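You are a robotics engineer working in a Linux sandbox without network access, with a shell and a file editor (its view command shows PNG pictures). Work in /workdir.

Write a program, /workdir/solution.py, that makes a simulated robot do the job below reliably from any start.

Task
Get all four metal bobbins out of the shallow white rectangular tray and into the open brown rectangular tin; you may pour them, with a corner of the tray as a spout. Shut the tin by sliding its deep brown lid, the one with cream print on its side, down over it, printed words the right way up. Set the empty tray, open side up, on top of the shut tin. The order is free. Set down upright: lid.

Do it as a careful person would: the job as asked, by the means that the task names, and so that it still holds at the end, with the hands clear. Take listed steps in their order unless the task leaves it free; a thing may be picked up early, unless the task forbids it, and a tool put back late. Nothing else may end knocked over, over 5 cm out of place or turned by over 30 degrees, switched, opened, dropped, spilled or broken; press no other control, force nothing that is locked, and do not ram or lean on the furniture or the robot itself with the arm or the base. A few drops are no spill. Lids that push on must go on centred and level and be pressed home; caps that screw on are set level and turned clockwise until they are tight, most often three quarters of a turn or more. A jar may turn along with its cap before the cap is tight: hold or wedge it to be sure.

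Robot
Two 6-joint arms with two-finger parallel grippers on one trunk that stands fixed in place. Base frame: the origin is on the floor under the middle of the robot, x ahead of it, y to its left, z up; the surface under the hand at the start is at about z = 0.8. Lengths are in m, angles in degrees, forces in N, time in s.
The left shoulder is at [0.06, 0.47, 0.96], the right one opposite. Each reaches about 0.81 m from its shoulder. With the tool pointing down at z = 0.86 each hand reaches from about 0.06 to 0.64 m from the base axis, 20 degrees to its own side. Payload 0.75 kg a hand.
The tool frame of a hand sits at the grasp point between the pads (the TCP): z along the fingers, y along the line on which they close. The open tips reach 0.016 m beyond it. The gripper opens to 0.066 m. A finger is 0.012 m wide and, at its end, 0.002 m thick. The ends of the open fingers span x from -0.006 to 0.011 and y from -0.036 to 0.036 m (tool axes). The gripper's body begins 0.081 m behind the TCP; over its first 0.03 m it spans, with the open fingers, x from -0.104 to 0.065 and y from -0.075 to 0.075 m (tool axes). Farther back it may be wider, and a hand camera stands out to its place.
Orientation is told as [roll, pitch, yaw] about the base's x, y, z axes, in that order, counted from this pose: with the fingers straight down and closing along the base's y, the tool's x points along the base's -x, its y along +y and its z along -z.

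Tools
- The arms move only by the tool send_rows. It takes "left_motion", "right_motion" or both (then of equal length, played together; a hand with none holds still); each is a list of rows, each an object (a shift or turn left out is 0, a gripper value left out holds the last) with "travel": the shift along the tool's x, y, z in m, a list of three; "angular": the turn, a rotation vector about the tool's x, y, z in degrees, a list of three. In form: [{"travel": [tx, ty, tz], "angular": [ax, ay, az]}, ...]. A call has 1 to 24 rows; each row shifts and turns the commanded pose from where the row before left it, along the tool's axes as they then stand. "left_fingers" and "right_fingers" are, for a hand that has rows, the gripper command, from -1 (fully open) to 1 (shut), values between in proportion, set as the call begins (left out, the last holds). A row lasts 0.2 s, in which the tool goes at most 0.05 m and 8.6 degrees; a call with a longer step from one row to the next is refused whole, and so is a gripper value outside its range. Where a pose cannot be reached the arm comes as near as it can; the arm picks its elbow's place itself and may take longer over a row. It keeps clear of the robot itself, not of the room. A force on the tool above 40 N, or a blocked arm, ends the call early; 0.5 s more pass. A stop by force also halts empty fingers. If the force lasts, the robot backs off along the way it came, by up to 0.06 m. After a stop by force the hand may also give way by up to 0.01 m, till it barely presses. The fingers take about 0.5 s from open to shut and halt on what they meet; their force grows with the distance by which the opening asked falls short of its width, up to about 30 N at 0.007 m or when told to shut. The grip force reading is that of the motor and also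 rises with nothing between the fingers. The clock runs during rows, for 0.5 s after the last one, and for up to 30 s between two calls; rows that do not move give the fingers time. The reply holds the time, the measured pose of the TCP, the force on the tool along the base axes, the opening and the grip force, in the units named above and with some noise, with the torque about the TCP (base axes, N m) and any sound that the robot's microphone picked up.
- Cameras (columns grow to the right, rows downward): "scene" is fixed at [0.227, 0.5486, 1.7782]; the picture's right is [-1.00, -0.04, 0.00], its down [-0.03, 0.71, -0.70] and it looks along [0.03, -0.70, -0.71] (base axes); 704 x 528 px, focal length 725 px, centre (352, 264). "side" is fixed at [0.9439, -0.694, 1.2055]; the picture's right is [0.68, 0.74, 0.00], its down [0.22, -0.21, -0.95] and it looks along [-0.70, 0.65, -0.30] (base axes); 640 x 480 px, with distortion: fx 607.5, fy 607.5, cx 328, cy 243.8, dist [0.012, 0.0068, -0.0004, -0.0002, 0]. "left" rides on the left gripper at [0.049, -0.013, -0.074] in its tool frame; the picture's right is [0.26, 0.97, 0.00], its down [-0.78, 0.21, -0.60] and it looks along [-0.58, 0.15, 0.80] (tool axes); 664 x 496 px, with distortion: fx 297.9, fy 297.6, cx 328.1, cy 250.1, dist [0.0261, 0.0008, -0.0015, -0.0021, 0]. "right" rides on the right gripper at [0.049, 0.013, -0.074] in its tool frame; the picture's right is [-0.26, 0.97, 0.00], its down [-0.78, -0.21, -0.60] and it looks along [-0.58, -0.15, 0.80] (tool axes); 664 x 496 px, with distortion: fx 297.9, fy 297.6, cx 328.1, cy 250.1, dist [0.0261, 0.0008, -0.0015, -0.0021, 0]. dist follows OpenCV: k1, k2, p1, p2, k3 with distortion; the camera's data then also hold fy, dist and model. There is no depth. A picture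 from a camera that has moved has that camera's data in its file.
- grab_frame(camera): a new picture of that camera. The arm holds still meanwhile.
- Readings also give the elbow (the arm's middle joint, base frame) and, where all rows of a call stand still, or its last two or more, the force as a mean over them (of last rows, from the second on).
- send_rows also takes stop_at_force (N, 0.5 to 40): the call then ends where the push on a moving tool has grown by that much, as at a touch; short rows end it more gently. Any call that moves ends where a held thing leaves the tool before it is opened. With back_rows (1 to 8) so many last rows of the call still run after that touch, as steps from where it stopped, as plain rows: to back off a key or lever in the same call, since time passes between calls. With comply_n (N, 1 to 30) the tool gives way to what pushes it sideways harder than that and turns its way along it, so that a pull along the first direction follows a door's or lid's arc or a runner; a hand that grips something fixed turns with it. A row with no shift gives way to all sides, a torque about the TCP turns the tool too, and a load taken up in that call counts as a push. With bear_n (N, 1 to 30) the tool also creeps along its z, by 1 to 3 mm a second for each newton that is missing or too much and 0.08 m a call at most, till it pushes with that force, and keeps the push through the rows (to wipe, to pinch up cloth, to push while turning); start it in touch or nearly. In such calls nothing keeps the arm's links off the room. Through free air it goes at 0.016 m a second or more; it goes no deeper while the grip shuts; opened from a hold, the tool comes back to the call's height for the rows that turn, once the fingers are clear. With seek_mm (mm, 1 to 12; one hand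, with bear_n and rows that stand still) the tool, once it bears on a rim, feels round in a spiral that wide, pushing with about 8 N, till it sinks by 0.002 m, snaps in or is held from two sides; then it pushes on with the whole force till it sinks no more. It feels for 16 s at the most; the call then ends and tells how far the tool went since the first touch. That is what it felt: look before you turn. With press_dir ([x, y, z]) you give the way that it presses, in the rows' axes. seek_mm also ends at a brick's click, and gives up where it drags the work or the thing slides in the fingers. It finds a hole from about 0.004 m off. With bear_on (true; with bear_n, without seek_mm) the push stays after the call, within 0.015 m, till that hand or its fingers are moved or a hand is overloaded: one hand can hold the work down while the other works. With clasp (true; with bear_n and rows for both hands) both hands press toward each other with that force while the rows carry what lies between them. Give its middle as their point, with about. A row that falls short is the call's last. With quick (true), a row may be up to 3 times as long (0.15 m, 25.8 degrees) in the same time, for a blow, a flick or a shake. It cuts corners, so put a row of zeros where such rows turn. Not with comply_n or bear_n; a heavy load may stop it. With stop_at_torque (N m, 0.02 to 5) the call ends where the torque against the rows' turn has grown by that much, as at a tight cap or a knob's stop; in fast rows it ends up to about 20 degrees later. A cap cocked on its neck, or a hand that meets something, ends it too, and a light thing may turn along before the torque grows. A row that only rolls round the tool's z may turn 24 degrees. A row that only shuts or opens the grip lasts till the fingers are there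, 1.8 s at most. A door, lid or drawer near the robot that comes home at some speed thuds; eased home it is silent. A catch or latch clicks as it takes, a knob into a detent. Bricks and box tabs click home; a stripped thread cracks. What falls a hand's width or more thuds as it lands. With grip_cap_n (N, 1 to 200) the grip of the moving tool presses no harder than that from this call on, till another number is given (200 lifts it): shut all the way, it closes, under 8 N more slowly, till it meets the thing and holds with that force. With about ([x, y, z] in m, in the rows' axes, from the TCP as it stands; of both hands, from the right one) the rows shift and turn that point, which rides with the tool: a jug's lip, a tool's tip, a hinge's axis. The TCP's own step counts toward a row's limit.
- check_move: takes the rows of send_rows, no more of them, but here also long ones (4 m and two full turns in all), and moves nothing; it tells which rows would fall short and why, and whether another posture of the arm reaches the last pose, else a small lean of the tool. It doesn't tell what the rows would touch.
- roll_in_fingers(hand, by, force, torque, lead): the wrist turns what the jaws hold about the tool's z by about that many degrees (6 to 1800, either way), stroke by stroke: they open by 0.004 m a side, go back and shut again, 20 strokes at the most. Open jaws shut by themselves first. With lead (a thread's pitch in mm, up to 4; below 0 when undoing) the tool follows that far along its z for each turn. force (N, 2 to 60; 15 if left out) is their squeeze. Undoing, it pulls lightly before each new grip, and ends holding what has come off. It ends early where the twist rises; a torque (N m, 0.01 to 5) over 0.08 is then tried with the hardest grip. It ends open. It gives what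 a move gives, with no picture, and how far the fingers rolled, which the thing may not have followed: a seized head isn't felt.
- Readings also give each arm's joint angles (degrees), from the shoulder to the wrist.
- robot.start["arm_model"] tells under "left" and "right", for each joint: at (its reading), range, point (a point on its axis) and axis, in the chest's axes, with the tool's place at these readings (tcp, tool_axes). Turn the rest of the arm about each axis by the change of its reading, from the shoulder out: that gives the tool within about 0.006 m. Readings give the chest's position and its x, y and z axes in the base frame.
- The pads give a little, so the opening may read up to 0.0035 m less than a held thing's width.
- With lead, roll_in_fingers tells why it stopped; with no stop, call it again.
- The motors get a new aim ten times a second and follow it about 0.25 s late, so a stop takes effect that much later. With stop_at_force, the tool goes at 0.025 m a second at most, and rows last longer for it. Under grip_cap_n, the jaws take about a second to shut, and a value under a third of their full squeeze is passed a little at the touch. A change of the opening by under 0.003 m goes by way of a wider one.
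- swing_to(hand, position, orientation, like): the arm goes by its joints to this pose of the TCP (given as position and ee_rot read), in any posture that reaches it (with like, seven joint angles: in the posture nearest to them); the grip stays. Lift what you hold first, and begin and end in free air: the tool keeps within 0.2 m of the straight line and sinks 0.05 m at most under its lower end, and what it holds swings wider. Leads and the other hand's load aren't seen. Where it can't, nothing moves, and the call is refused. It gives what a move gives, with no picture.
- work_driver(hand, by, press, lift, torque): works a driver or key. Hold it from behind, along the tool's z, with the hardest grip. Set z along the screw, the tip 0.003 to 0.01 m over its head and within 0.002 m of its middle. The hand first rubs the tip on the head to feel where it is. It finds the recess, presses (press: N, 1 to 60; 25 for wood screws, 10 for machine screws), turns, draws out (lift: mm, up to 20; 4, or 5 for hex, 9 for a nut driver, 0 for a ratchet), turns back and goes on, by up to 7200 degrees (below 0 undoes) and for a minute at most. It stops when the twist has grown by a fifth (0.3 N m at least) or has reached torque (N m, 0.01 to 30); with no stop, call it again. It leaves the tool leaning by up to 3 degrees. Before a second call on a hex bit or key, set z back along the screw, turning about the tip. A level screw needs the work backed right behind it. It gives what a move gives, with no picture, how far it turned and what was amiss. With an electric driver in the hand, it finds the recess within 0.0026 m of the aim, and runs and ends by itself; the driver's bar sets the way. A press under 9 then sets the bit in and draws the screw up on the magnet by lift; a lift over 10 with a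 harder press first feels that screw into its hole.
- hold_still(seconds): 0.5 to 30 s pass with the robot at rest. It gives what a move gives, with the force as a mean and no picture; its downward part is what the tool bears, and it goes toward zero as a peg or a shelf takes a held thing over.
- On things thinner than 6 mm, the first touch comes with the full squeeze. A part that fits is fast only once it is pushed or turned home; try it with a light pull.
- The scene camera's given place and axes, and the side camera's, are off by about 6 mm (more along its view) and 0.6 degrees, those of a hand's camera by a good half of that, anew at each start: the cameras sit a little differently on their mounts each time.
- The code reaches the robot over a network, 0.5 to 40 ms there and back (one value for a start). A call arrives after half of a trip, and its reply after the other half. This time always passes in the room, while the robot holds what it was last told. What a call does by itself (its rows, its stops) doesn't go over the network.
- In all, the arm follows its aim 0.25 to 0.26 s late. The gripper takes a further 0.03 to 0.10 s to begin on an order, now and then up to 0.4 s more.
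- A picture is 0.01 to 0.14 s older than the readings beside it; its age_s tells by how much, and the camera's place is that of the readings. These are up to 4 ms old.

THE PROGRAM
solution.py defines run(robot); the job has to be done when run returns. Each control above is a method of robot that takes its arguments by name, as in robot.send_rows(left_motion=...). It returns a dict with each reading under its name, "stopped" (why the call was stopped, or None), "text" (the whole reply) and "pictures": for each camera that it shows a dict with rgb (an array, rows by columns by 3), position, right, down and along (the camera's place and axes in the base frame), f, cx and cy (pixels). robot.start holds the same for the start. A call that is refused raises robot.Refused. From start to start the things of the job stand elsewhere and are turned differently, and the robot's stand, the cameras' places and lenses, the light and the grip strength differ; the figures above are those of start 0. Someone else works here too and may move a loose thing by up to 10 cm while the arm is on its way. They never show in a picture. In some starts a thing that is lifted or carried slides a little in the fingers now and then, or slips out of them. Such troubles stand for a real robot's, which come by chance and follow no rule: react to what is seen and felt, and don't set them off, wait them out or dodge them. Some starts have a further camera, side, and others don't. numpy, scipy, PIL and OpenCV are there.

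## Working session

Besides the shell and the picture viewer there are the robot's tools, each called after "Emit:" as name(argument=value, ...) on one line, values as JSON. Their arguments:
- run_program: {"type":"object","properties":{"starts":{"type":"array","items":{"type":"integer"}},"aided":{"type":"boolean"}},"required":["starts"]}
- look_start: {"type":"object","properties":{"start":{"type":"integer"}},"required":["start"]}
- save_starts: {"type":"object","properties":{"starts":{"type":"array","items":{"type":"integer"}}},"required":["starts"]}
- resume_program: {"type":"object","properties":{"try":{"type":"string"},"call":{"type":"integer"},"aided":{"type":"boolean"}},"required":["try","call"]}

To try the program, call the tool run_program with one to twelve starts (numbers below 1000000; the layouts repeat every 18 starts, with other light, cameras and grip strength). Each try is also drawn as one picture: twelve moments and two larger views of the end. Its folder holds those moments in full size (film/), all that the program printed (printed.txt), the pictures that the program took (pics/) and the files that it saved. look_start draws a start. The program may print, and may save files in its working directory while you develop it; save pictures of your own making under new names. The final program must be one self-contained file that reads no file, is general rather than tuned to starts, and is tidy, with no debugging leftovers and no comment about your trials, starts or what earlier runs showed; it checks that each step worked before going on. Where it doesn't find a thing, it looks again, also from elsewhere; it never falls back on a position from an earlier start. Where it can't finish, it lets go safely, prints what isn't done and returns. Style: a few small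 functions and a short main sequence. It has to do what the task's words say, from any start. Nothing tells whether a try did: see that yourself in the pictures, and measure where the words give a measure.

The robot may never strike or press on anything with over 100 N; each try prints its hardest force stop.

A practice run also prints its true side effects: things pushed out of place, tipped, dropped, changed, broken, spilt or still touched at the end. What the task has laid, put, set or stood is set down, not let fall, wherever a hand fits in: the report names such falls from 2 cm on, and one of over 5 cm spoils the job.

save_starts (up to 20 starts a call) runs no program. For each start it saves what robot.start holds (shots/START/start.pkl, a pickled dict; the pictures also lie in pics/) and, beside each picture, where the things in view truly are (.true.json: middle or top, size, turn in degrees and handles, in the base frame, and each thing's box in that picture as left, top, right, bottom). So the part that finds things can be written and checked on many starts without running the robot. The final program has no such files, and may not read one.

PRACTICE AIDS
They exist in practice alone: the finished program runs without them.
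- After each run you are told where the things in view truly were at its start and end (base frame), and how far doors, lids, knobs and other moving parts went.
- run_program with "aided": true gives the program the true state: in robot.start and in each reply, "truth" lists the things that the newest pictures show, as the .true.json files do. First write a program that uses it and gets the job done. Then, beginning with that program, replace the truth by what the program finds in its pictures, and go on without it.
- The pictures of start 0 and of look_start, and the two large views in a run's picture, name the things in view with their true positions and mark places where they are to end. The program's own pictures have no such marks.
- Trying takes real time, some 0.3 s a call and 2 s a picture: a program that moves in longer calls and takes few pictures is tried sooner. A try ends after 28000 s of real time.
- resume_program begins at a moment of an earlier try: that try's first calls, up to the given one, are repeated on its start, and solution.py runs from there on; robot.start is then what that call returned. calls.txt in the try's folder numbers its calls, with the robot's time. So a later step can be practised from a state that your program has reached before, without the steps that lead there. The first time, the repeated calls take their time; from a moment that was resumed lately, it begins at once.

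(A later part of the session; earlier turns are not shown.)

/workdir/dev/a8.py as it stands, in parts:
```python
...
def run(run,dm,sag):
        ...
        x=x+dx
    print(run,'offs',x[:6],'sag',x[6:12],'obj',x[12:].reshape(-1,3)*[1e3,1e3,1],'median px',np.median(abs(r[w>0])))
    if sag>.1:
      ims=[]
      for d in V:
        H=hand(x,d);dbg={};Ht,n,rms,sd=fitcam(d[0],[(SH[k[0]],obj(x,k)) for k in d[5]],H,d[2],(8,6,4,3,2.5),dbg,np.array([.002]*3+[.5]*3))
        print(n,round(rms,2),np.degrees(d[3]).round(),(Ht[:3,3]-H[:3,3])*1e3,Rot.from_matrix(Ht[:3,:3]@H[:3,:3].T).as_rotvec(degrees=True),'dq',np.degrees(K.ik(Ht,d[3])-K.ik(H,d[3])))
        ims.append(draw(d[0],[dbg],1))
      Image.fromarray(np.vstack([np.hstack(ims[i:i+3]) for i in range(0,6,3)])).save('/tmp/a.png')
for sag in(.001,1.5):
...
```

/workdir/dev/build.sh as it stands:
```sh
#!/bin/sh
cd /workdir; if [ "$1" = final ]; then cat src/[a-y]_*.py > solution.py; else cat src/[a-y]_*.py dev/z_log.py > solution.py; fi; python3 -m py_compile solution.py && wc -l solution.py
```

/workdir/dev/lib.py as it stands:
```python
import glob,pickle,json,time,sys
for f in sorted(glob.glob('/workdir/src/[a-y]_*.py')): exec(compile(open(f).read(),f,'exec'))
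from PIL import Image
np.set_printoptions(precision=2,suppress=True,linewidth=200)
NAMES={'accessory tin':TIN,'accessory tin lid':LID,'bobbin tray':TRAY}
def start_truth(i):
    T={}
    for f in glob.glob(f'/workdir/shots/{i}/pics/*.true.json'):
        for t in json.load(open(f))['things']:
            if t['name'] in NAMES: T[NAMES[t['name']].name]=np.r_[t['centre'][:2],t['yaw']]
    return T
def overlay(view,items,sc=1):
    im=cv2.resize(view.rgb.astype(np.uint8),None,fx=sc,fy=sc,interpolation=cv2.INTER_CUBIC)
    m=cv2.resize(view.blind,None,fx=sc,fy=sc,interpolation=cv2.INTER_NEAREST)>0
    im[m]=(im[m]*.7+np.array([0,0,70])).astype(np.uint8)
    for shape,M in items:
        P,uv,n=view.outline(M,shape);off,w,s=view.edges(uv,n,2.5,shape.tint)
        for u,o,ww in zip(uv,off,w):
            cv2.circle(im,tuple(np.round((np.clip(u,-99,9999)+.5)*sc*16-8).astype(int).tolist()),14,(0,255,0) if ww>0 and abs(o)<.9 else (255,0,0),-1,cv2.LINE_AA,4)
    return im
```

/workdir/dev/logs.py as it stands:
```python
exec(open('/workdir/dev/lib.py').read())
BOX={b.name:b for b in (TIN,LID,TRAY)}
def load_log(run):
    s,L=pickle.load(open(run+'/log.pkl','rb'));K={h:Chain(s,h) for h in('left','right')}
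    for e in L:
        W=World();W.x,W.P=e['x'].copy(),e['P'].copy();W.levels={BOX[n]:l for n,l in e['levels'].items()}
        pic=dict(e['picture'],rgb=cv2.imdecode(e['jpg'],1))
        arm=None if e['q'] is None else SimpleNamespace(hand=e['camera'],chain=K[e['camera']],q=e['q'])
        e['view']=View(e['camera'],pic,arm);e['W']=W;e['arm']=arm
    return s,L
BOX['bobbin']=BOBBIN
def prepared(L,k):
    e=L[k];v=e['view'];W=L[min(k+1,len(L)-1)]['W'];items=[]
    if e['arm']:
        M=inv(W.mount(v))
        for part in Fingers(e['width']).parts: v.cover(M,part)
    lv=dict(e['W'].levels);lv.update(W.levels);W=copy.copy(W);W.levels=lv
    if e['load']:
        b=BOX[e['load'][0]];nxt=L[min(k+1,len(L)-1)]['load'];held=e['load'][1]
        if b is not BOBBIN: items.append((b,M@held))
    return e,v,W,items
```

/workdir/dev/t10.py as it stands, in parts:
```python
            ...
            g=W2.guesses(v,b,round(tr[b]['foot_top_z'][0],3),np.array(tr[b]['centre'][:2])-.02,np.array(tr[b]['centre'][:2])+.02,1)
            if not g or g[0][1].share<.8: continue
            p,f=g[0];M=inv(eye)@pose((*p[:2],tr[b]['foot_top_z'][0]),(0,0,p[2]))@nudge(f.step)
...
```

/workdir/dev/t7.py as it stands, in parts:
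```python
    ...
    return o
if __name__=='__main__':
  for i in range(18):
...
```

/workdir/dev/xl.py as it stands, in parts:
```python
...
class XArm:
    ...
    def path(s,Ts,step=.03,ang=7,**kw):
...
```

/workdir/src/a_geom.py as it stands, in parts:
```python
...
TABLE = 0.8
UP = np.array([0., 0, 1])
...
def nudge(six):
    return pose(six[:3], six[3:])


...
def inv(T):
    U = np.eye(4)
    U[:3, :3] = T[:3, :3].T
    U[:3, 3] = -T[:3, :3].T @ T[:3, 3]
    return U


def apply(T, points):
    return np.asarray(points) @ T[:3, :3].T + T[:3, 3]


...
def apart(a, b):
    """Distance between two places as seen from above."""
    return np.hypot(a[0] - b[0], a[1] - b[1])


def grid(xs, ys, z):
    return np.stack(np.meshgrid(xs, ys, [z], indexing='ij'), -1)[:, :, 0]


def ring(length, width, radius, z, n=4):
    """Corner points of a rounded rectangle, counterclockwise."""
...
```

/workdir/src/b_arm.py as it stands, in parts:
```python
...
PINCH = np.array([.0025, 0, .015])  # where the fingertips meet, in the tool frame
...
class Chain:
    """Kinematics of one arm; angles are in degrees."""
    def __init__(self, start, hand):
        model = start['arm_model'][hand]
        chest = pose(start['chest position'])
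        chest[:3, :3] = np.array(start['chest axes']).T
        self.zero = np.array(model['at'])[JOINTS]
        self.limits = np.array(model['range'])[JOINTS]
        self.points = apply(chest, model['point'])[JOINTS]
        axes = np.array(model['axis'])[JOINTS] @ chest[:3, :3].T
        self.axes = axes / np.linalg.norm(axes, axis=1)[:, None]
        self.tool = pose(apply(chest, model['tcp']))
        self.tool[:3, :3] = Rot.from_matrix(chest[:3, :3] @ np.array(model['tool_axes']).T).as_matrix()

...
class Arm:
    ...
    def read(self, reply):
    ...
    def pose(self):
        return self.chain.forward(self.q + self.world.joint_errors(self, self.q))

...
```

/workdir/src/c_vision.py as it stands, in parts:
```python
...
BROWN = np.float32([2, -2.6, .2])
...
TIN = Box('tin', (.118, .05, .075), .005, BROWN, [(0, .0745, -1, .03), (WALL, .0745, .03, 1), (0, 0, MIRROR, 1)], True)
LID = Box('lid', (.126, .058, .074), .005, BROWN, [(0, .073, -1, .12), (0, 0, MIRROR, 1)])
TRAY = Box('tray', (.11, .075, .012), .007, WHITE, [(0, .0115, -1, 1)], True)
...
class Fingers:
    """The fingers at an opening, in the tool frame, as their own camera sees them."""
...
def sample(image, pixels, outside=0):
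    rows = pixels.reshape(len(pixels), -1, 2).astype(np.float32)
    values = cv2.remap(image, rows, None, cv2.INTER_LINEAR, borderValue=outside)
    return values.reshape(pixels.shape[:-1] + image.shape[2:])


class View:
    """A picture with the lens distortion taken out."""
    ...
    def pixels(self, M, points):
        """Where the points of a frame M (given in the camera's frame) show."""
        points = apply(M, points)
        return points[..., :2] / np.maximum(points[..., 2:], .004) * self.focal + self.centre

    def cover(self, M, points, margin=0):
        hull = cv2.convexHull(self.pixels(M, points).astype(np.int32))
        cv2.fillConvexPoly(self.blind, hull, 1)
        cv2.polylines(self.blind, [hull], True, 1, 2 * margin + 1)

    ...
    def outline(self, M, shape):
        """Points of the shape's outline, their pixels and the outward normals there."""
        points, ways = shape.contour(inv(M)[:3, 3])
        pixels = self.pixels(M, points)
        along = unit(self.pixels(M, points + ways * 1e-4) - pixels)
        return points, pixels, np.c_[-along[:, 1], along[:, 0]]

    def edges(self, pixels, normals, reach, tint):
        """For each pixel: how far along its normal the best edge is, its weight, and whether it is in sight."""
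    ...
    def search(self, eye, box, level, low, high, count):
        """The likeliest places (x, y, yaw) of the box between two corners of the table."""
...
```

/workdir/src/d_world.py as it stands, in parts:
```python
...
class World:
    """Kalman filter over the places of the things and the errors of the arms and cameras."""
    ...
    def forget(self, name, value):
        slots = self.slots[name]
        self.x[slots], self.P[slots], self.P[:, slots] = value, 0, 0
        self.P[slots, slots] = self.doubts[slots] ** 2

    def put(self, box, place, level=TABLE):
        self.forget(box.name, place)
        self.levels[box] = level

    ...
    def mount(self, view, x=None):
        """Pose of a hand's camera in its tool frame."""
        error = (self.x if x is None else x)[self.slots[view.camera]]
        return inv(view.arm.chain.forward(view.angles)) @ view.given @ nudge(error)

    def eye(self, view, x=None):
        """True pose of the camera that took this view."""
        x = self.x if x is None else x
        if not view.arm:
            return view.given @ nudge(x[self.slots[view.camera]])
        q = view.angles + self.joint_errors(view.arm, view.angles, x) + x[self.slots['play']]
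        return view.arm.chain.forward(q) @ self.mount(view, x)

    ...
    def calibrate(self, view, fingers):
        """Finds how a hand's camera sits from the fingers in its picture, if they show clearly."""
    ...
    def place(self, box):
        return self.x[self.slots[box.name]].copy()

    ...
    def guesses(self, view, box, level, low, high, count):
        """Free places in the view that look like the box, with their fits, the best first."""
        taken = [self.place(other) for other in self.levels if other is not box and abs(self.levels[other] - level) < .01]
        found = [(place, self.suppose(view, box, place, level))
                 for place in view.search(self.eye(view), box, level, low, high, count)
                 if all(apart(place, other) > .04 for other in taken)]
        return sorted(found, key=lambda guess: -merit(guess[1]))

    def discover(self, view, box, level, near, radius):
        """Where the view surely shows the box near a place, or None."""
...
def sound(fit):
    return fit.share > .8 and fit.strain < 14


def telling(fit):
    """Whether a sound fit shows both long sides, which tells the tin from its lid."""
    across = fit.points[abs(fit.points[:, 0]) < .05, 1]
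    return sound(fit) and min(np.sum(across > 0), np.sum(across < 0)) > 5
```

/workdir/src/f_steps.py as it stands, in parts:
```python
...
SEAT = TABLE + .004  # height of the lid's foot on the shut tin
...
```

```bash
cd /workdir && for s in 109 119 120; do echo == $s; grep -v '      g' runs/011_start$s/printed.txt | grep -B4 -A6 'missed the bobbin' | cut -c1-110; done
cat > dev/t15.py <<'E'
exec(open('/workdir/dev/logs.py').read())
for run,ns in (('109',(109,123)),('119',(46,60)),('120',(118,132))):
    s,L=load_log('runs/011_start'+run)
    for e in L:
        if ns[0]-3<=e['n']<=ns[1]+1 and e.get('bobbins'):
            tr=[t for t in e['things'] if t['name']=='bobbin tray']
            print(run,e['n'],'tray',[(t['centre'],t['yaw']) for t in tr],'bob',[(t['centre'],t.get('tilt')) for t in e['things'] if t['name'].endswith(' bobbin')])
E
python3 dev/t15.py
```

```text
== 109
   bobbins 107 [ 1.7 -4.3]
   spot 109 left tray True share 0.99 at 0.282 0.158 -89.2 moved 0.3 true err [ 1.9 -4.3] 0.8
   bobbins 109 [ 2.2 -4.8]
   grip 117 left 0 -> 0.0 force 24.8
the fingers missed the bobbin
   grip 118 left 0.012 -> 0.0119 force 0.5
   spot 124 left tray True share 1.00 at 0.280 0.148 -90.6 moved 9.6 true err [ 1.1 -2.7] 0.4
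   bobbins 124 [ 1.1 -3.2]
   spot 126 left tray True share 1.00 at 0.280 0.148 -90.5 moved 0.6 true err [ 0.8 -3.2] 0.5
   bobbins 126 [ 1.1 -4.2]
   grip 134 left 0 -> 0.0195 force 32.7
== 119
   bobbins 44 [-9.2  7.3] [-9.7  7.3] [-9.7  7.8]
   spot 46 right tray True share 0.98 at 0.371 -0.031 90.7 moved 0.4 true err [-9.4  7. ] 0.7
   bobbins 46 [-9.2  6.8]
   grip 54 right 0 -> 0.0 force 25.7
the fingers missed the bobbin
   grip 55 right 0.012 -> 0.0122 force 0.8
   spot 61 right tray True share 0.83 at 0.370 -0.030 90.5 moved 0.7 true err [-9.8  4.6] 1.5
   bobbins 61 [-9.3  5.1] [-9.3  5.6] [-9.3  5.1]
   spot 63 right tray True share 0.90 at 0.370 -0.030 90.4 moved 0.3 true err [-9.7  4.9] 1.4
   bobbins 63 [-9.8  5.1]
   grip 71 right 0 -> 0.0192 force 32.7
== 120
   spot 118 right tin True share 0.81 at 0.375 -0.068 -47.7 moved 0.6 true err [-3.9  1.4] -0.7
   spot 118 right tray True share 1.00 at 0.274 0.072 89.6 moved 1.2 true err [-4.   1.9] -0.4
   bobbins 118 [-10.   -0.6]
   grip 126 right 0 -> 0.0 force 23.4
the fingers missed the bobbin
   grip 127 right 0.012 -> 0.012 force 0.0
   spot 133 right tray True share 1.00 at 0.274 0.072 89.4 moved 0.5 true err [-7.5  2.1] 0.4
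   bobbins 133 [-0.  -0.9]
   bobbins 135 [-3.5  0.6]
   grip 143 right 0 -> 0.0195 force 28.8
   spot 149 right tin True share 0.96 at 0.375 -0.068 -47.7 moved 0.2 true err [-3.6  1.5] -0.7
109 107 tray [([0.28, 0.162, 0.806], -90.0)] bob [([0.263, 0.187, 0.809], 0), ([0.354, -0.029, 0.82], 0), ([0.363, -0.003, 0.809], 0), ([0.355, -0.035, 0.809], 0)]
109 109 tray [([0.28, 0.162, 0.806], -90.0)] bob [([0.263, 0.187, 0.809], 0), ([0.354, -0.029, 0.82], 0), ([0.363, -0.003, 0.809], 0), ([0.355, -0.035, 0.809], 0)]
109 124 tray [([0.279, 0.151, 0.806], -91.0)] bob [([0.282, 0.154, 0.809], 0), ([0.354, -0.029, 0.82], 0), ([0.363, -0.003, 0.809], 0), ([0.355, -0.035, 0.809], 0)]
119 44 tray [([0.38, -0.038, 0.806], -90.0)] bob [([0.363, -0.013, 0.809], 0), ([0.268, -0.255, 0.809], 0), ([0.397, -0.063, 0.809], 0), ([0.397, -0.013, 0.809], 0)]
119 46 tray [([0.38, -0.038, 0.806], -90.0)] bob [([0.363, -0.013, 0.809], 0), ([0.268, -0.255, 0.809], 0), ([0.397, -0.063, 0.809], 0), ([0.397, -0.013, 0.809], 0)]
119 61 tray [([0.38, -0.035, 0.806], -91.0)] bob [([0.363, -0.009, 0.809], 0), ([0.268, -0.255, 0.809], 0), ([0.369, -0.053, 0.809], 0), ([0.396, -0.01, 0.809], 0)]
120 116 tray [([0.278, 0.07, 0.806], -90.0)] bob [([0.367, -0.06, 0.82], 0), ([0.369, -0.057, 0.809], 0), ([0.39, -0.079, 0.809], 0), ([0.295, 0.096, 0.809], 0)]
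120 118 tray [([0.278, 0.07, 0.806], -90.0)] bob [([0.367, -0.06, 0.82], 0), ([0.369, -0.057, 0.809], 0), ([0.39, -0.079, 0.809], 0), ([0.295, 0.096, 0.809], 0)]
120 133 tray [([0.282, 0.07, 0.806], -91.0)] bob [([0.367, -0.06, 0.82], 0), ([0.369, -0.057, 0.809], 0), ([0.39, -0.079, 0.809], 0), ([0.299, 0.112, 0.809], 0)]
```

```bash
cd /workdir && cat > dev/t16.py <<'E'
exec(open('/workdir/dev/logs.py').read())
ims=[]
for run in sorted(glob.glob('runs/011_*')):
    s,L=load_log(run);last=-99
    for k,e in enumerate(L):
        if e['load'] and e['load'][0]=='bobbin' and e['arm']:
            if e['n']-last>14:
                v=e['view'];W=e['W'];M=inv(W.mount(v))
                c=v.pixels(M,PINCH);im=v.rgb.astype(np.uint8).copy()
                im=cv2.resize(cv2.getRectSubPix(im,(110,120),(c[0],c[1]+10)),None,fx=1.3,fy=1.3,interpolation=cv2.INTER_CUBIC)
                for z,col in((0,(0,255,0)),(.010,(255,0,0))):
                    P=apply(e['load'][1],ring(.021,.021,.0105,z+.001,5));u=(v.pixels(M,P)-c-[0,10]+[55,60])*1.3
                    for p in u: cv2.circle(im,tuple(p.astype(int).tolist()),1,col,-1)
                cv2.putText(im,run[-3:]+' '+str(e['n']),(2,12),0,.4,(255,255,0),1);ims.append(im)
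            last=e['n']
while len(ims)%9: ims.append(ims[0]*0)
Image.fromarray(np.vstack([np.hstack(ims[i:i+9]) for i in range(0,len(ims),9)])).save('/tmp/a.png')
E
python3 dev/t16.py
```

```text
(no output)
```

View /tmp/a.png

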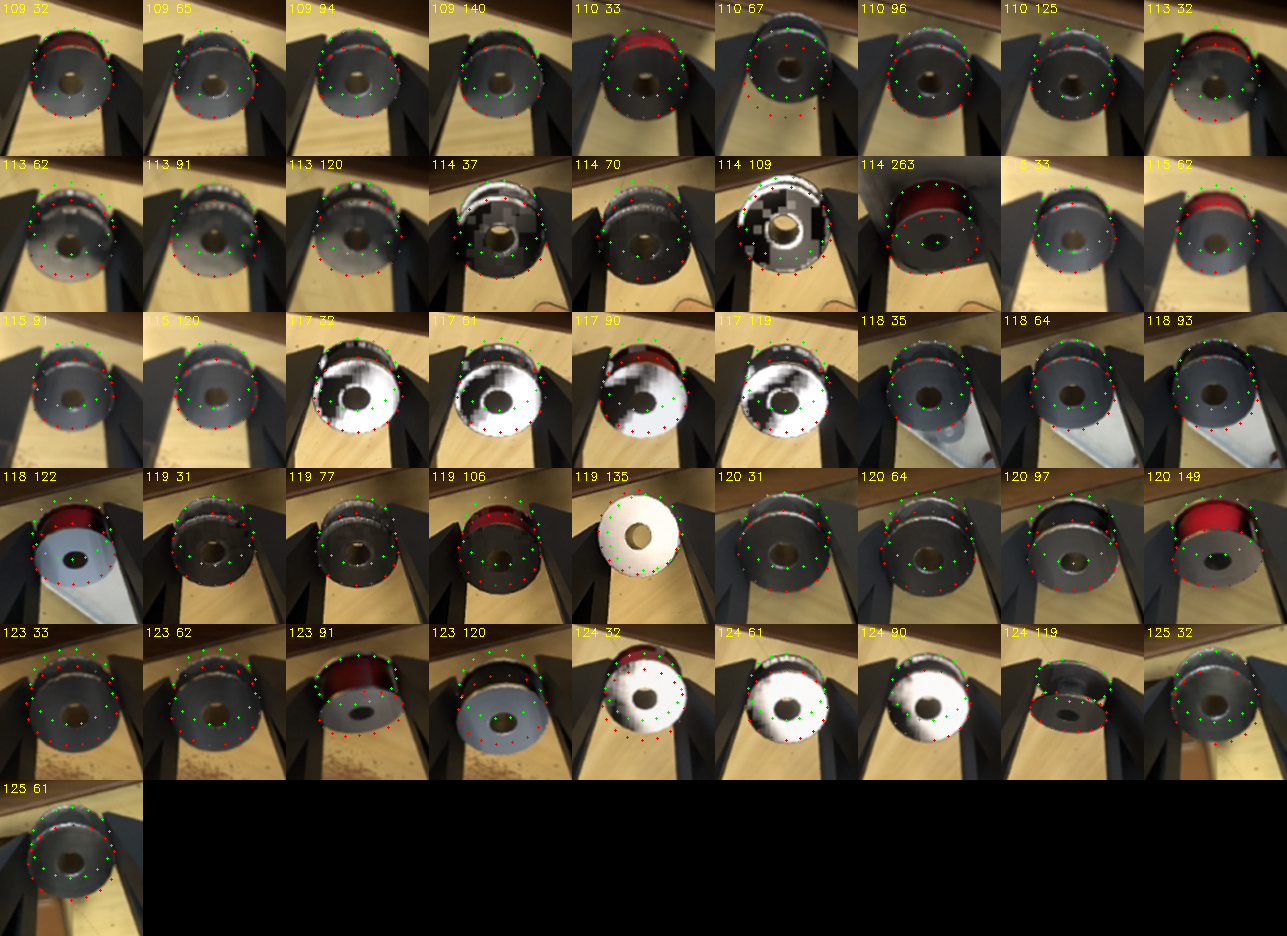

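```bash
cd /workdir && sed -n '114,118p' runs/011_start109/calls.txt | cut -c1-200; sed -n '52,55p' runs/011_start119/calls.txt | cut -c1-200; cp solution.py /tmp/sol_011.py; cat > solution.py <<'E'
import numpy as np
from PIL import Image
def run(robot):
    hand = 'left' if abs(robot.start['left_width'] - .033) < .003 else 'right'
    ims = []
    def shot():
        r = robot.grab_frame(camera=hand)
        ims.append(r['pictures'][hand]['rgb'][90:330, 200:460])
        print([(t['name'][:6], t['centre'], t.get('tilt')) for t in r.get('truth') or [] if 'bobbin' in t['name']])
    shot()
    for w in (.028, .024, .020, .016, .012):
        r = robot.send_rows(**{hand + '_motion': [{}], hand + '_fingers': 1 - 2 * w / .066})
        print(w, r[hand + '_width'], r[hand + '_finger_force'], r[hand + '_position'], r[hand + '_ft_force'])
        shot()
    Image.fromarray(np.vstack([np.hstack(ims[:3]), np.hstack(ims[3:])])).resize((1170, 720), Image.BICUBIC).save('close.png')
E
```

```text
114 190.6 s send_rows
115 191.6 s send_rows
116 192.5 s send_rows
117 193.6 s send_rows
118 195.2 s send_rows
52 103.9 s send_rows
53 104.9 s send_rows
54 106.0 s send_rows
55 107.2 s send_rows
```

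Emit:
resume_program(try="011_start119", call=53, aided=true)

```text
start 119: the program ran to its end; ended at 112 s after 11 calls; force stops 0; side effects: bobbin tray is still touched; picture: runs/012_start119/film.png
truly, at the start (base frame, m): full bobbin middle [0.363, -0.006, 0.809], turned -90.0 degrees; accessory tin middle [0.275, -0.243, 0.837], turned 59.0 degrees; empty bobbin middle [0.363, -0.056, 0.809], turned -90.0 degrees; empty bobbin middle [0.397, -0.056, 0.809], turned -90.0 degrees; full bobbin middle [0.397, -0.006, 0.809], turned -90.0 degrees; accessory tin lid middle [0.467, -0.346, 0.837], turned -88.0 degrees; bobbin tray middle [0.38, -0.031, 0.806], turned -90.0 degrees; leather wax tin middle [0.56, -0.45, 0.811], turned -90.0 degrees; leather tab middle [0.56, -0.026, 0.801], turned -83.0 degrees; leather panel middle [0.57, -0.3, 0.801], turned -87.0 degrees; sponge middle [0.57, -0.58, 0.816]; leather strap middle [0.575, 0.034, 0.801], turned -95.0 degrees; leather strap middle [0.58, 0.094, 0.801], turned -86.0 degrees; dip dish middle [0.72, -0.42, 0.815], turned -90.0 degrees; heavy thread spool middle [0.67, -0.066, 0.822], turned -90.0 degrees
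truly, at the end (base frame, m): full bobbin middle [0.363, -0.015, 0.809], turned -90.0 degrees; accessory tin middle [0.275, -0.243, 0.837], turned 59.0 degrees; empty bobbin middle [0.292, -0.237, 0.809], turned 24.0 degrees; empty bobbin middle [0.368, -0.058, 0.809], turned -91.0 degrees; full bobbin middle [0.397, -0.015, 0.809], turned -90.0 degrees; accessory tin lid middle [0.467, -0.346, 0.837], turned -88.0 degrees; bobbin tray middle [0.38, -0.04, 0.806], turned -90.0 degrees; leather tab middle [0.56, -0.026, 0.801], turned -83.0 degrees; leather strap middle [0.575, 0.034, 0.801], turned -95.0 degrees; leather strap middle [0.58, 0.094, 0.801], turned -86.0 degrees; heavy thread spool middle [0.67, -0.066, 0.822], turned -90.0 degrees; leather panel middle [0.57, -0.3, 0.801], turned -87.0 degrees; nail brush middle [0.72, -0.28, 0.817], turned -85.0 degrees; leather wax tin middle [0.56, -0.45, 0.811], turned -90.0 degrees
[('full b', [0.363, -0.013, 0.809], 0), ('empty ', [0.292, -0.237, 0.809], 180), ('empty ', [0.368, -0.057, 0.809], 0), ('full b', [0.397, -0.013, 0.809], 0), ('bobbin', [0.38, -0.038, 0.806], 0)]
0.028 0.028 0.9 [0.3979, -0.0589, 0.818] [-1.8, -1.6, 6.8]
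[('full b', [0.363, -0.014, 0.809], 0), ('empty ', [0.292, -0.237, 0.809], 180), ('empty ', [0.368, -0.057, 0.809], 0), ('full b', [0.397, -0.014, 0.809], 0), ('bobbin', [0.38, -0.038, 0.806], 0)]
0.024 0.0247 1.0 [0.3979, -0.0588, 0.818] [-3.2, -2.8, 5.8]
[('full b', [0.364, -0.014, 0.809], 0), ('empty ', [0.292, -0.237, 0.809], 180), ('empty ', [0.368, -0.057, 0.809], 0), ('full b', [0.397, -0.014, 0.809], 0), ('bobbin', [0.38, -0.039, 0.806], 0)]
0.02 0.0202 1.5 [0.398, -0.0588, 0.818] [5.3, 6.9, 7.8]
[('full b', [0.364, -0.014, 0.809], 0), ('empty ', [0.292, -0.237, 0.809], 180), ('empty ', [0.368, -0.057, 0.809], 0), ('full b', [0.398, -0.014, 0.809], 0), ('bobbin', [0.38, -0.039, 0.806], 0)]
0.016 0.0167 2.2 [0.3981, -0.0588, 0.818] [5.5, 6.2, 7.2]
[('full b', [0.364, -0.014, 0.809], 0), ('empty ', [0.292, -0.237, 0.809], 180), ('empty ', [0.368, -0.057, 0.809], 0), ('full b', [0.398, -0.014, 0.809], 0), ('bobbin', [0.38, -0.039, 0.806], 0)]
0.012 0.0118 0.4 [0.3976, -0.0594, 0.8181] [-9.6, -11.5, 3.7]
[('full b', [0.363, -0.015, 0.809], 0), ('empty ', [0.292, -0.237, 0.809], 180), ('empty ', [0.368, -0.058, 0.809], 0), ('full b', [0.397, -0.015, 0.809], 0), ('bobbin', [0.38, -0.04, 0.806], 0)]
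```

View /workdir/runs/012_start119/close.png

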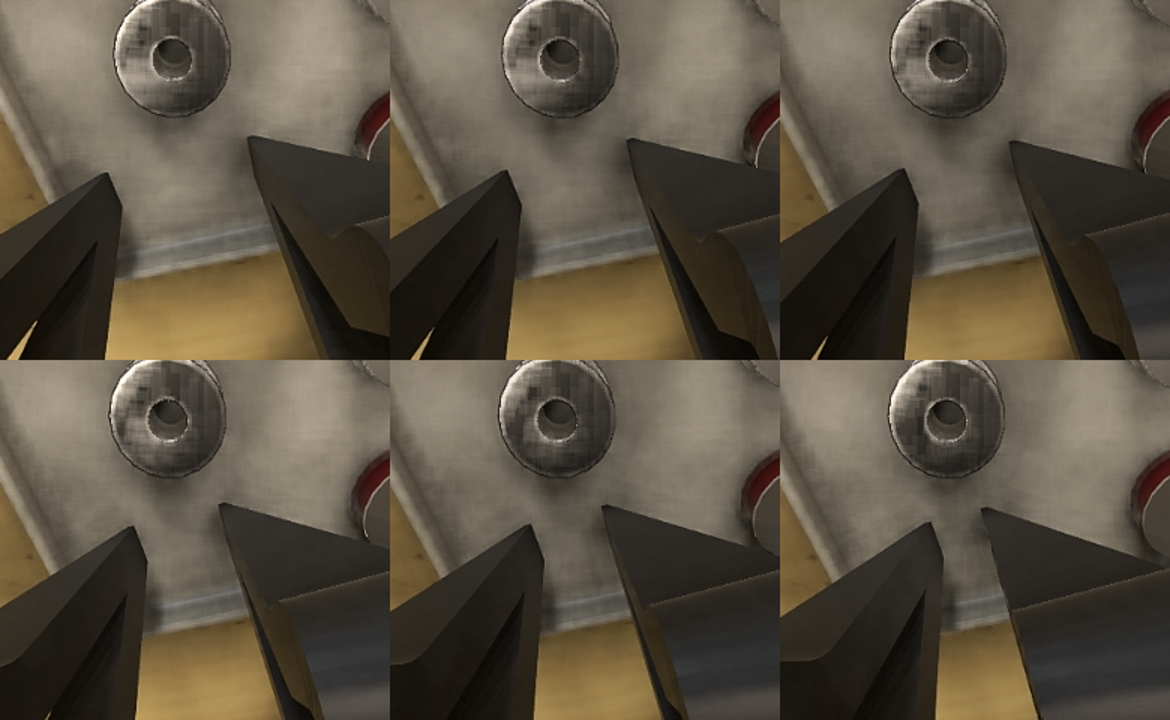

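```bash
cd /workdir && cat > solution.py <<'E'
import numpy as np
from PIL import Image
def run(robot):
    hand = 'left' if abs(robot.start['left_width'] - .033) < .003 else 'right'
    ims = []
    def shot():
        r = robot.grab_frame(camera=hand)
        ims.append(r['pictures'][hand]['rgb'][40:280, 200:460])
        print(r.get(hand + '_position'), [(t['name'][:6], t['centre'], t.get('tilt')) for t in r.get('truth') or [] if 'bobbin' in t['name'] and t['centre'][1] > -.1 and t['centre'][1] < -.02])
    shot()
    for k in range(5):
        r = robot.send_rows(**{hand + '_motion': [{'travel': [0, 0, .0045]}]})
        shot()
    Image.fromarray(np.vstack([np.hstack(ims[:3]), np.hstack(ims[3:])])).resize((1170, 720), Image.BICUBIC).save('close.png')
E
```

```text
(no output)
```

Emit:
resume_program(try="011_start119", call=51, aided=true)

```text
start 119: the program ran to its end; ended at 109 s after 11 calls; force stops 0; side effects: bobbin tray is still touched; picture: runs/013_start119/film.png
truly, at the start (base frame, m): full bobbin middle [0.363, -0.006, 0.809], turned -90.0 degrees; accessory tin middle [0.275, -0.243, 0.837], turned 59.0 degrees; empty bobbin middle [0.363, -0.056, 0.809], turned -90.0 degrees; empty bobbin middle [0.397, -0.056, 0.809], turned -90.0 degrees; full bobbin middle [0.397, -0.006, 0.809], turned -90.0 degrees; accessory tin lid middle [0.467, -0.346, 0.837], turned -88.0 degrees; bobbin tray middle [0.38, -0.031, 0.806], turned -90.0 degrees; leather wax tin middle [0.56, -0.45, 0.811], turned -90.0 degrees; leather tab middle [0.56, -0.026, 0.801], turned -83.0 degrees; leather panel middle [0.57, -0.3, 0.801], turned -87.0 degrees; sponge middle [0.57, -0.58, 0.816]; leather strap middle [0.575, 0.034,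 0.801], turned -95.0 degrees; leather strap middle [0.58, 0.094, 0.801], turned -86.0 degrees; dip dish middle [0.72, -0.42, 0.815], turned -90.0 degrees; heavy thread spool middle [0.67, -0.066, 0.822], turned -90.0 degrees
truly, at the end (base frame, m): full bobbin middle [0.364, -0.013, 0.809], turned -90.0 degrees; accessory tin middle [0.275, -0.243, 0.837], turned 59.0 degrees; empty bobbin middle [0.292, -0.237, 0.809], turned 24.0 degrees; empty bobbin middle [0.368, -0.057, 0.809], turned -91.0 degrees; full bobbin middle [0.398, -0.013, 0.809], turned -90.0 degrees; accessory tin lid middle [0.467, -0.346, 0.837], turned -88.0 degrees; bobbin tray middle [0.381, -0.038, 0.806], turned -90.0 degrees; leather tab middle [0.56, -0.026, 0.801], turned -83.0 degrees; leather strap middle [0.575, 0.034, 0.801], turned -95.0 degrees; leather strap middle [0.58, 0.094, 0.801], turned -86.0 degrees; heavy thread spool middle [0.67, -0.066, 0.822], turned -90.0 degrees; leather panel middle [0.57, -0.3, 0.801], turned -87.0 degrees; nail brush middle [0.72, -0.28, 0.817], turned -85.0 degrees; leather wax tin middle [0.56, -0.45, 0.811], turned -90.0 degrees
None [('empty ', [0.368, -0.057, 0.809], 0), ('bobbin', [0.38, -0.038, 0.806], 0)]
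None [('empty ', [0.368, -0.057, 0.809], 0), ('bobbin', [0.38, -0.038, 0.806], 0)]
None [('empty ', [0.368, -0.057, 0.809], 0), ('bobbin', [0.38, -0.038, 0.806], 0)]
None [('empty ', [0.368, -0.057, 0.809], 0), ('bobbin', [0.38, -0.038, 0.806], 0)]
None [('empty ', [0.368, -0.057, 0.809], 0), ('bobbin', [0.38, -0.038, 0.806], 0)]
None [('empty ', [0.368, -0.057, 0.809], 0), ('bobbin', [0.381, -0.038, 0.806], 0)]
```

```bash
cd /workdir && sh dev/build.sh && cat > dev/mkset.py <<'E'
# collects hand views with truth into one pickle
exec(open('/workdir/dev/logs.py').read())
out=[]
for run in sys.argv[2:]:
    s,L=pickle.load(open(run+'/log.pkl','rb'))
    for k,e in enumerate(L):
        if e['q'] is None or not e['things']: continue
        nxt=L[min(k+1,len(L)-1)]
        e=dict(e,run=run[5:].replace('_start','/'),x1=nxt['x'],levels1=nxt['levels'],held1=nxt['load'],start={k:s[k] for k in('arm_model','chest position','chest axes')})
        out.append(e)
pickle.dump(out,open(sys.argv[1],'wb'));print(len(out))
E
python3 dev/mkset.py /tmp/set.pkl runs/010_* runs/011_* && cat > dev/bench.py <<'E'
exec(open('/workdir/dev/logs.py').read())
SET=pickle.load(open('/tmp/set.pkl','rb'))
def get(e):
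    W=World();W.x,W.P=e['x'].copy(),e['P'].copy();W.levels={BOX[n]:l for n,l in e['levels'].items()}
    arm=SimpleNamespace(hand=e['camera'],chain=Chain(e['start'],e['camera']),q=e['q'])
    v=View(e['camera'],dict(e['picture'],rgb=cv2.imdecode(e['jpg'],1)),arm)
    W.forget('play',0)
    if not W.x[W.slots[e['camera']]].any(): W.calibrate(v,Fingers(e['width']))
    M=inv(W.mount(v))
    for part in Fingers(e['width']).parts: v.cover(M,part)
    if e['load']:
        b=BOX[e['load'][0]];held=e['held1'][1] if e['held1'] and e['held1'][0]==b.name else e['load'][1]
        v.cover(M@held,b.corners,4)
    T={NAMES[t['name']]:t for t in e['things'] if t['name'] in NAMES and not(e['load'] and e['load'][0]==NAMES[t['name']].name)}
    if LID in T and TIN in T and apart(T[LID]['centre'],T[TIN]['centre'])<.03: del T[TIN]
    return v,W,T
def level_of(b,t): return {TIN:TABLE,LID:SEAT if t['centre'][2]>.84 else TABLE,TRAY:SEAT+.074 if t['centre'][2]>.85 else TABLE}[b]
def sheet(ims,out,cols=4):
    while len(ims)%cols: ims.append(ims[0]*0)
    Image.fromarray(np.vstack([np.hstack(ims[i:i+cols]) for i in range(0,len(ims),cols)])).save(out)
def crop(v,items,label,size=300):
    im=overlay(v,items,1);b,M=items[0];u=v.pixels(M,b.corners);c=(u.min(0)+u.max(0))/2;r=int(min(max((u.max(0)-u.min(0)).max()*1.15,120),480))
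    im=cv2.resize(cv2.getRectSubPix(im,(r,r),tuple(np.clip(c,0,[663,495]).tolist())),(size,size),interpolation=cv2.INTER_AREA);cv2.putText(im,label,(3,14),0,.45,(0,255,255),1);return im
E
cat > dev/b1.py <<'E'
exec(open('/workdir/dev/bench.py').read())
from multiprocessing import Pool
def one(i):
    e=SET[i];v,W,T=get(e);res=[]
    for b,t in T.items():
        lv=level_of(b,t);place=np.r_[t['centre'][:2],t['yaw']]
        M=inv(W.eye(v))@pose((*place[:2],lv),(0,0,place[2]))
        P,uv,n=v.outline(M,b);vis=v.edges(uv,n,2.5,b.tint)[2].mean()
        if vis<.6 or np.linalg.norm(apply(M,b.size*UP))>.33: continue
        W2=copy.copy(W);W2.levels={}
        G=W2.guesses(v,b,lv,place[:2]-.04,place[:2]+.04,2);pl,f=G[0]
        found=W2.discover(v,b,lv,place,.04)
        twin={TIN:LID,LID:TIN}.get(b)
        wrong=twin and W2.discover(v,twin,TABLE,place,.04)
        wf=twin and W2.guesses(v,twin,TABLE,place[:2]-.04,place[:2]+.04,2)[0][1]
        W3=copy.copy(W2);W3.x,W3.P,W3.levels=W.x.copy(),W.P.copy(),{};W3.put(b,pl,lv);M=inv(W3.eye(v))@W3.pose(b)@nudge(f.step)
        res.append(dict(i=i,box=b.name,vis=vis,share=f.share,strain=f.strain,telling=telling(f),found=found is not None and apart(found,place)<.025,wrong=twin is not None and wrong is not None,wshare=wf.share if wf else 0,wstrain=wf.strain if wf else 0,M=M,lv=lv))
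    return res
if __name__=='__main__':
    R=sum(Pool(2).map(one,range(len(SET))),[]);pickle.dump(R,open('/tmp/R.pkl','wb'))
    for b in('tin','lid','tray'):
        r=[x for x in R if x['box']==b];sh=np.array([x['share'] for x in r]);ws=np.array([x['wshare'] for x in r])
        print(b,len(r),'found',sum(x['found'] for x in r),'wrong',sum(x['wrong'] for x in r),'share<.8',(sh<.8).sum(),'<.7',(sh<.7).sum(),'strain>14',sum(x['strain']>14 for x in r),'pct',np.percentile(sh,[2,5,10,25]),'twin sound',sum(x['wshare']>.8 and x['wstrain']<14 for x in r),np.percentile(ws,[50,90,99]))
    bad=sorted([x for x in R if not x['found']],key=lambda x:x['share'])
    bad=bad[::max(1,-(-len(bad)//20))]
    sheet([crop(get(SET[x['i']])[0],[(BOX[x['box']],x['M'])],f"{SET[x['i']]['run']} {SET[x['i']]['n']} {x['share']:.2f} {x['strain']:.0f} {x['telling']}",270) for x in bad],'/tmp/a.png',5)
E
time OMP_NUM_THREADS=1 OPENBLAS_NUM_THREADS=1 python3 dev/b1.py
```

```text
1245 solution.py
596
tin 216 found 145 wrong 1 share<.8 49 <.7 18 strain>14 0 pct [0.21 0.35 0.71 0.81] twin sound 18 [0.54 0.74 0.94]
lid 158 found 86 wrong 0 share<.8 35 <.7 21 strain>14 0 pct [0.16 0.39 0.67 0.83] twin sound 26 [0.62 0.92 1.  ]
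tray 265 found 217 wrong 0 share<.8 7 <.7 6 strain>14 0 pct [0.45 0.89 0.95 0.99] twin sound 0 [0. 0. 0.]
real	7m18.916s
user	13m29.347s
sys	0m5.588s
```

View /tmp/a.png

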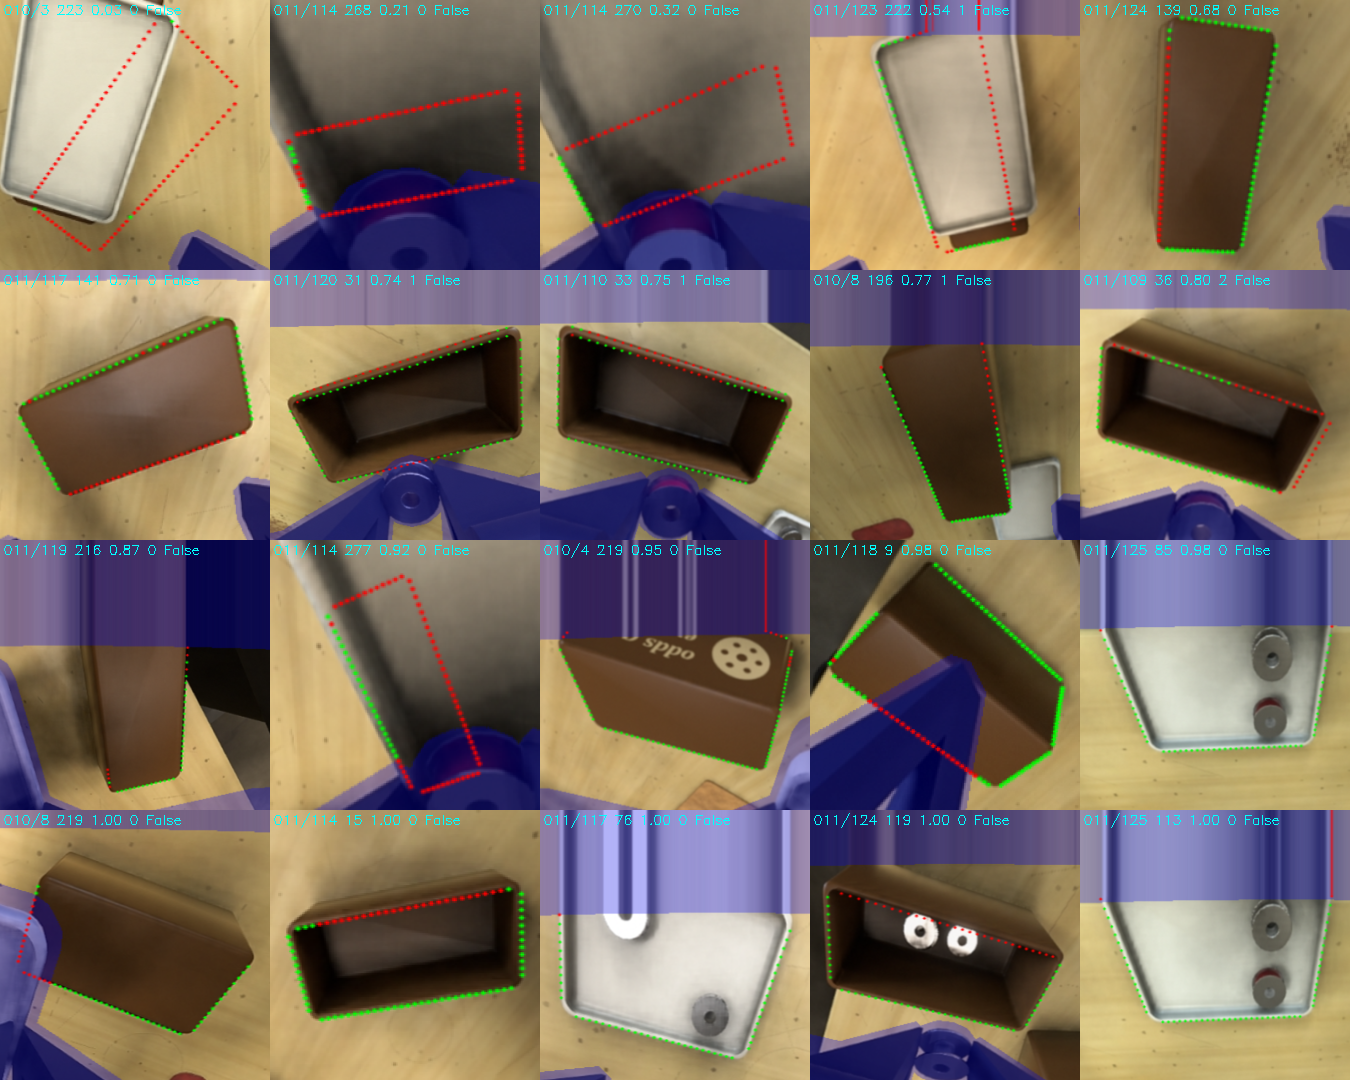

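```bash
cd /workdir && cat > dev/b2.py <<'E'
exec(open('/workdir/dev/bench.py').read())
R=pickle.load(open('/tmp/R.pkl','rb'))
def skip(x):
    e=SET[x['i']]
    return e['run']=='011/114' and e['n']>255 or x['box']=='lid' and any(t['name']=='bobbin tray' and t['centre'][2]>.85 and t['centre'][2]<.89 for t in e['things'])
R=[x for x in R if not skip(x)];pickle.dump(R,open('/tmp/R2.pkl','wb'))
F=[]
for x in R:
    if x['box']=='tray': continue
    v=get(SET[x['i']])[0];b=BOX[x['box']]
    u=v.pixels(x['M'],grid(np.arange(-.052,.0521,.002),np.arange(-.018,.0181,.002),.0745))
    ok=sample(v.blind,u,1)==0
    lv=np.log(sample(cv2.GaussianBlur(v.rgb,(0,0),1),u)+12)
    g=lv.mean(2);br=lv@BROWN
    lap=abs(g[:,2:]+g[:,:-2]-2*g[:,1:-1])[ok[:,2:]&ok[:,:-2]&ok[:,1:-1]]
    lap2=abs(g[2:]+g[:-2]-2*g[1:-1])[ok[2:]&ok[:-2]&ok[1:-1]]
    F.append((x['box']=='tin',g[ok].std(),br[ok].std(),lap.mean(),np.percentile(np.r_[lap,lap2],95),np.percentile(g[ok],10),x['share'],ok.mean(),x['i']))
F=np.array(F);np.set_printoptions(precision=3)
for k,n in enumerate(['std','brstd','lap','lap95','dark'],1):
    print(n,'tin',np.percentile(F[F[:,0]==1,k],[0,1,5,50,95,100]),'lid',np.percentile(F[F[:,0]==0,k],[0,5,50,95,99,100]))
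E
OMP_NUM_THREADS=1 python3 dev/b2.py
```

```text
std tin [0.106 0.141 0.202 0.488 0.682 0.764] lid [0.013 0.039 0.117 0.247 0.326 0.357]
brstd tin [0.051 0.076 0.113 0.354 0.48  0.585] lid [0.012 0.026 0.084 0.171 0.211 0.28 ]
lap tin [0.006 0.011 0.013 0.082 0.176 0.204] lid [0.003 0.004 0.008 0.013 0.014 0.016]
lap95 tin [0.021 0.042 0.057 0.319 0.747 0.921] lid [0.008 0.01  0.02  0.036 0.043 0.052]
dark tin [2.726 2.748 2.785 2.972 3.308 3.939] lid [3.642 3.769 4.131 4.407 4.522 4.671]
```

```bash
cd /workdir && cp -r src src_v2 && cat > dev/b3.py <<'E'
exec(open('/workdir/dev/bench.py').read())
from multiprocessing import Pool
import os
R=[x for x in pickle.load(open('/tmp/R2.pkl','rb'))]
R=[x for k,x in enumerate(R) if x['box']!='tray' or k%3==0]
def cache(x):
    v,W,T=get(SET[x['i']]);b=BOX[x['box']];c=np.array(T[b]['centre'][:2]);twin={TIN:LID,LID:TIN}.get(b)
    return v.search(W.eye(v),b,x['lv'],c-.04,c+.04,2),twin and v.search(W.eye(v),twin,TABLE,c-.04,c+.04,2)
if not os.path.exists('/tmp/C.pkl'): pickle.dump(Pool(2).map(cache,R),open('/tmp/C.pkl','wb'))
C=pickle.load(open('/tmp/C.pkl','rb'))
def one(k):
    x=R[k];v,W,T=get(SET[x['i']]);b=BOX[x['box']];twin={TIN:LID,LID:TIN}.get(b);W.levels={}
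    c=T[b]['centre']
    v.search=lambda eye,box,*a:C[k][0] if box is b else C[k][1]
    pl,f=W.guesses(v,b,x['lv'],0,0,2)[0];found=W.discover(v,b,x['lv'],np.array(c),.04)
    wf=twin and W.guesses(v,twin,TABLE,0,0,2)[0][1];wrong=twin and W.discover(v,twin,TABLE,np.array(c),.04)
    W.put(b,pl,x['lv']);M=inv(W.eye(v))@W.pose(b)@nudge(f.step)
    return dict(x,M=M,share=f.share,strain=f.strain,sound=sound(f),found=found is not None and apart(found,c)<.025,wrong=twin is not None and wrong is not None,wsound=bool(twin) and sound(wf),rough=getattr(f,'rough',0),wrough=getattr(wf,'rough',0))
O=Pool(2).map(one,range(len(R)))
for b in('tin','lid','tray'):
    r=[x for x in O if x['box']==b];sh=np.array([x['share'] for x in r])
    print(b,len(r),'found',sum(x['found'] for x in r),'sound',sum(x['sound'] for x in r),'wrong',sum(x['wrong'] for x in r),'twin sound',sum(x['wsound'] for x in r),'pct',np.percentile(sh,[2,5,10,25]),'rough',np.percentile([x['rough'] for x in r],[0,2,10,90,98,100])*100,np.percentile([x['wrough'] for x in r],[0,2,10,90,98,100])*100)
bad=sorted([x for x in O if not x['sound'] or x['wrong']],key=lambda x:x['share']-x['wrong']);bad=bad[:15]
sheet([crop(get(SET[x['i']])[0],[(BOX[x['box']],x['M'])],f"{SET[x['i']]['run']} {SET[x['i']]['n']} {x['share']:.2f} {x['strain']:.0f} {x['wrong']}",270) for x in bad],'/tmp/a.png',5)
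E
export OMP_NUM_THREADS=1 OPENBLAS_NUM_THREADS=1; time python3 dev/b3.py; time python3 dev/b3.py >/dev/null
```

```text
tin 202 found 145 sound 163 wrong 1 twin sound 18 pct [0.65 0.71 0.75 0.84] rough [0. 0. 0. 0. 0. 0.] [0. 0. 0. 0. 0. 0.]
lid 144 found 86 sound 122 wrong 0 twin sound 26 pct [0.68 0.71 0.74 0.89] rough [0. 0. 0. 0. 0. 0.] [0. 0. 0. 0. 0. 0.]
tray 87 found 76 sound 87 wrong 0 twin sound 0 pct [0.91 0.96 0.97 0.99] rough [0. 0. 0. 0. 0. 0.] [0. 0. 0. 0. 0. 0.]
real	4m44.871s
user	9m5.519s
sys	0m3.977s

real	3m36.109s
user	6m55.934s
sys	0m2.359s
```

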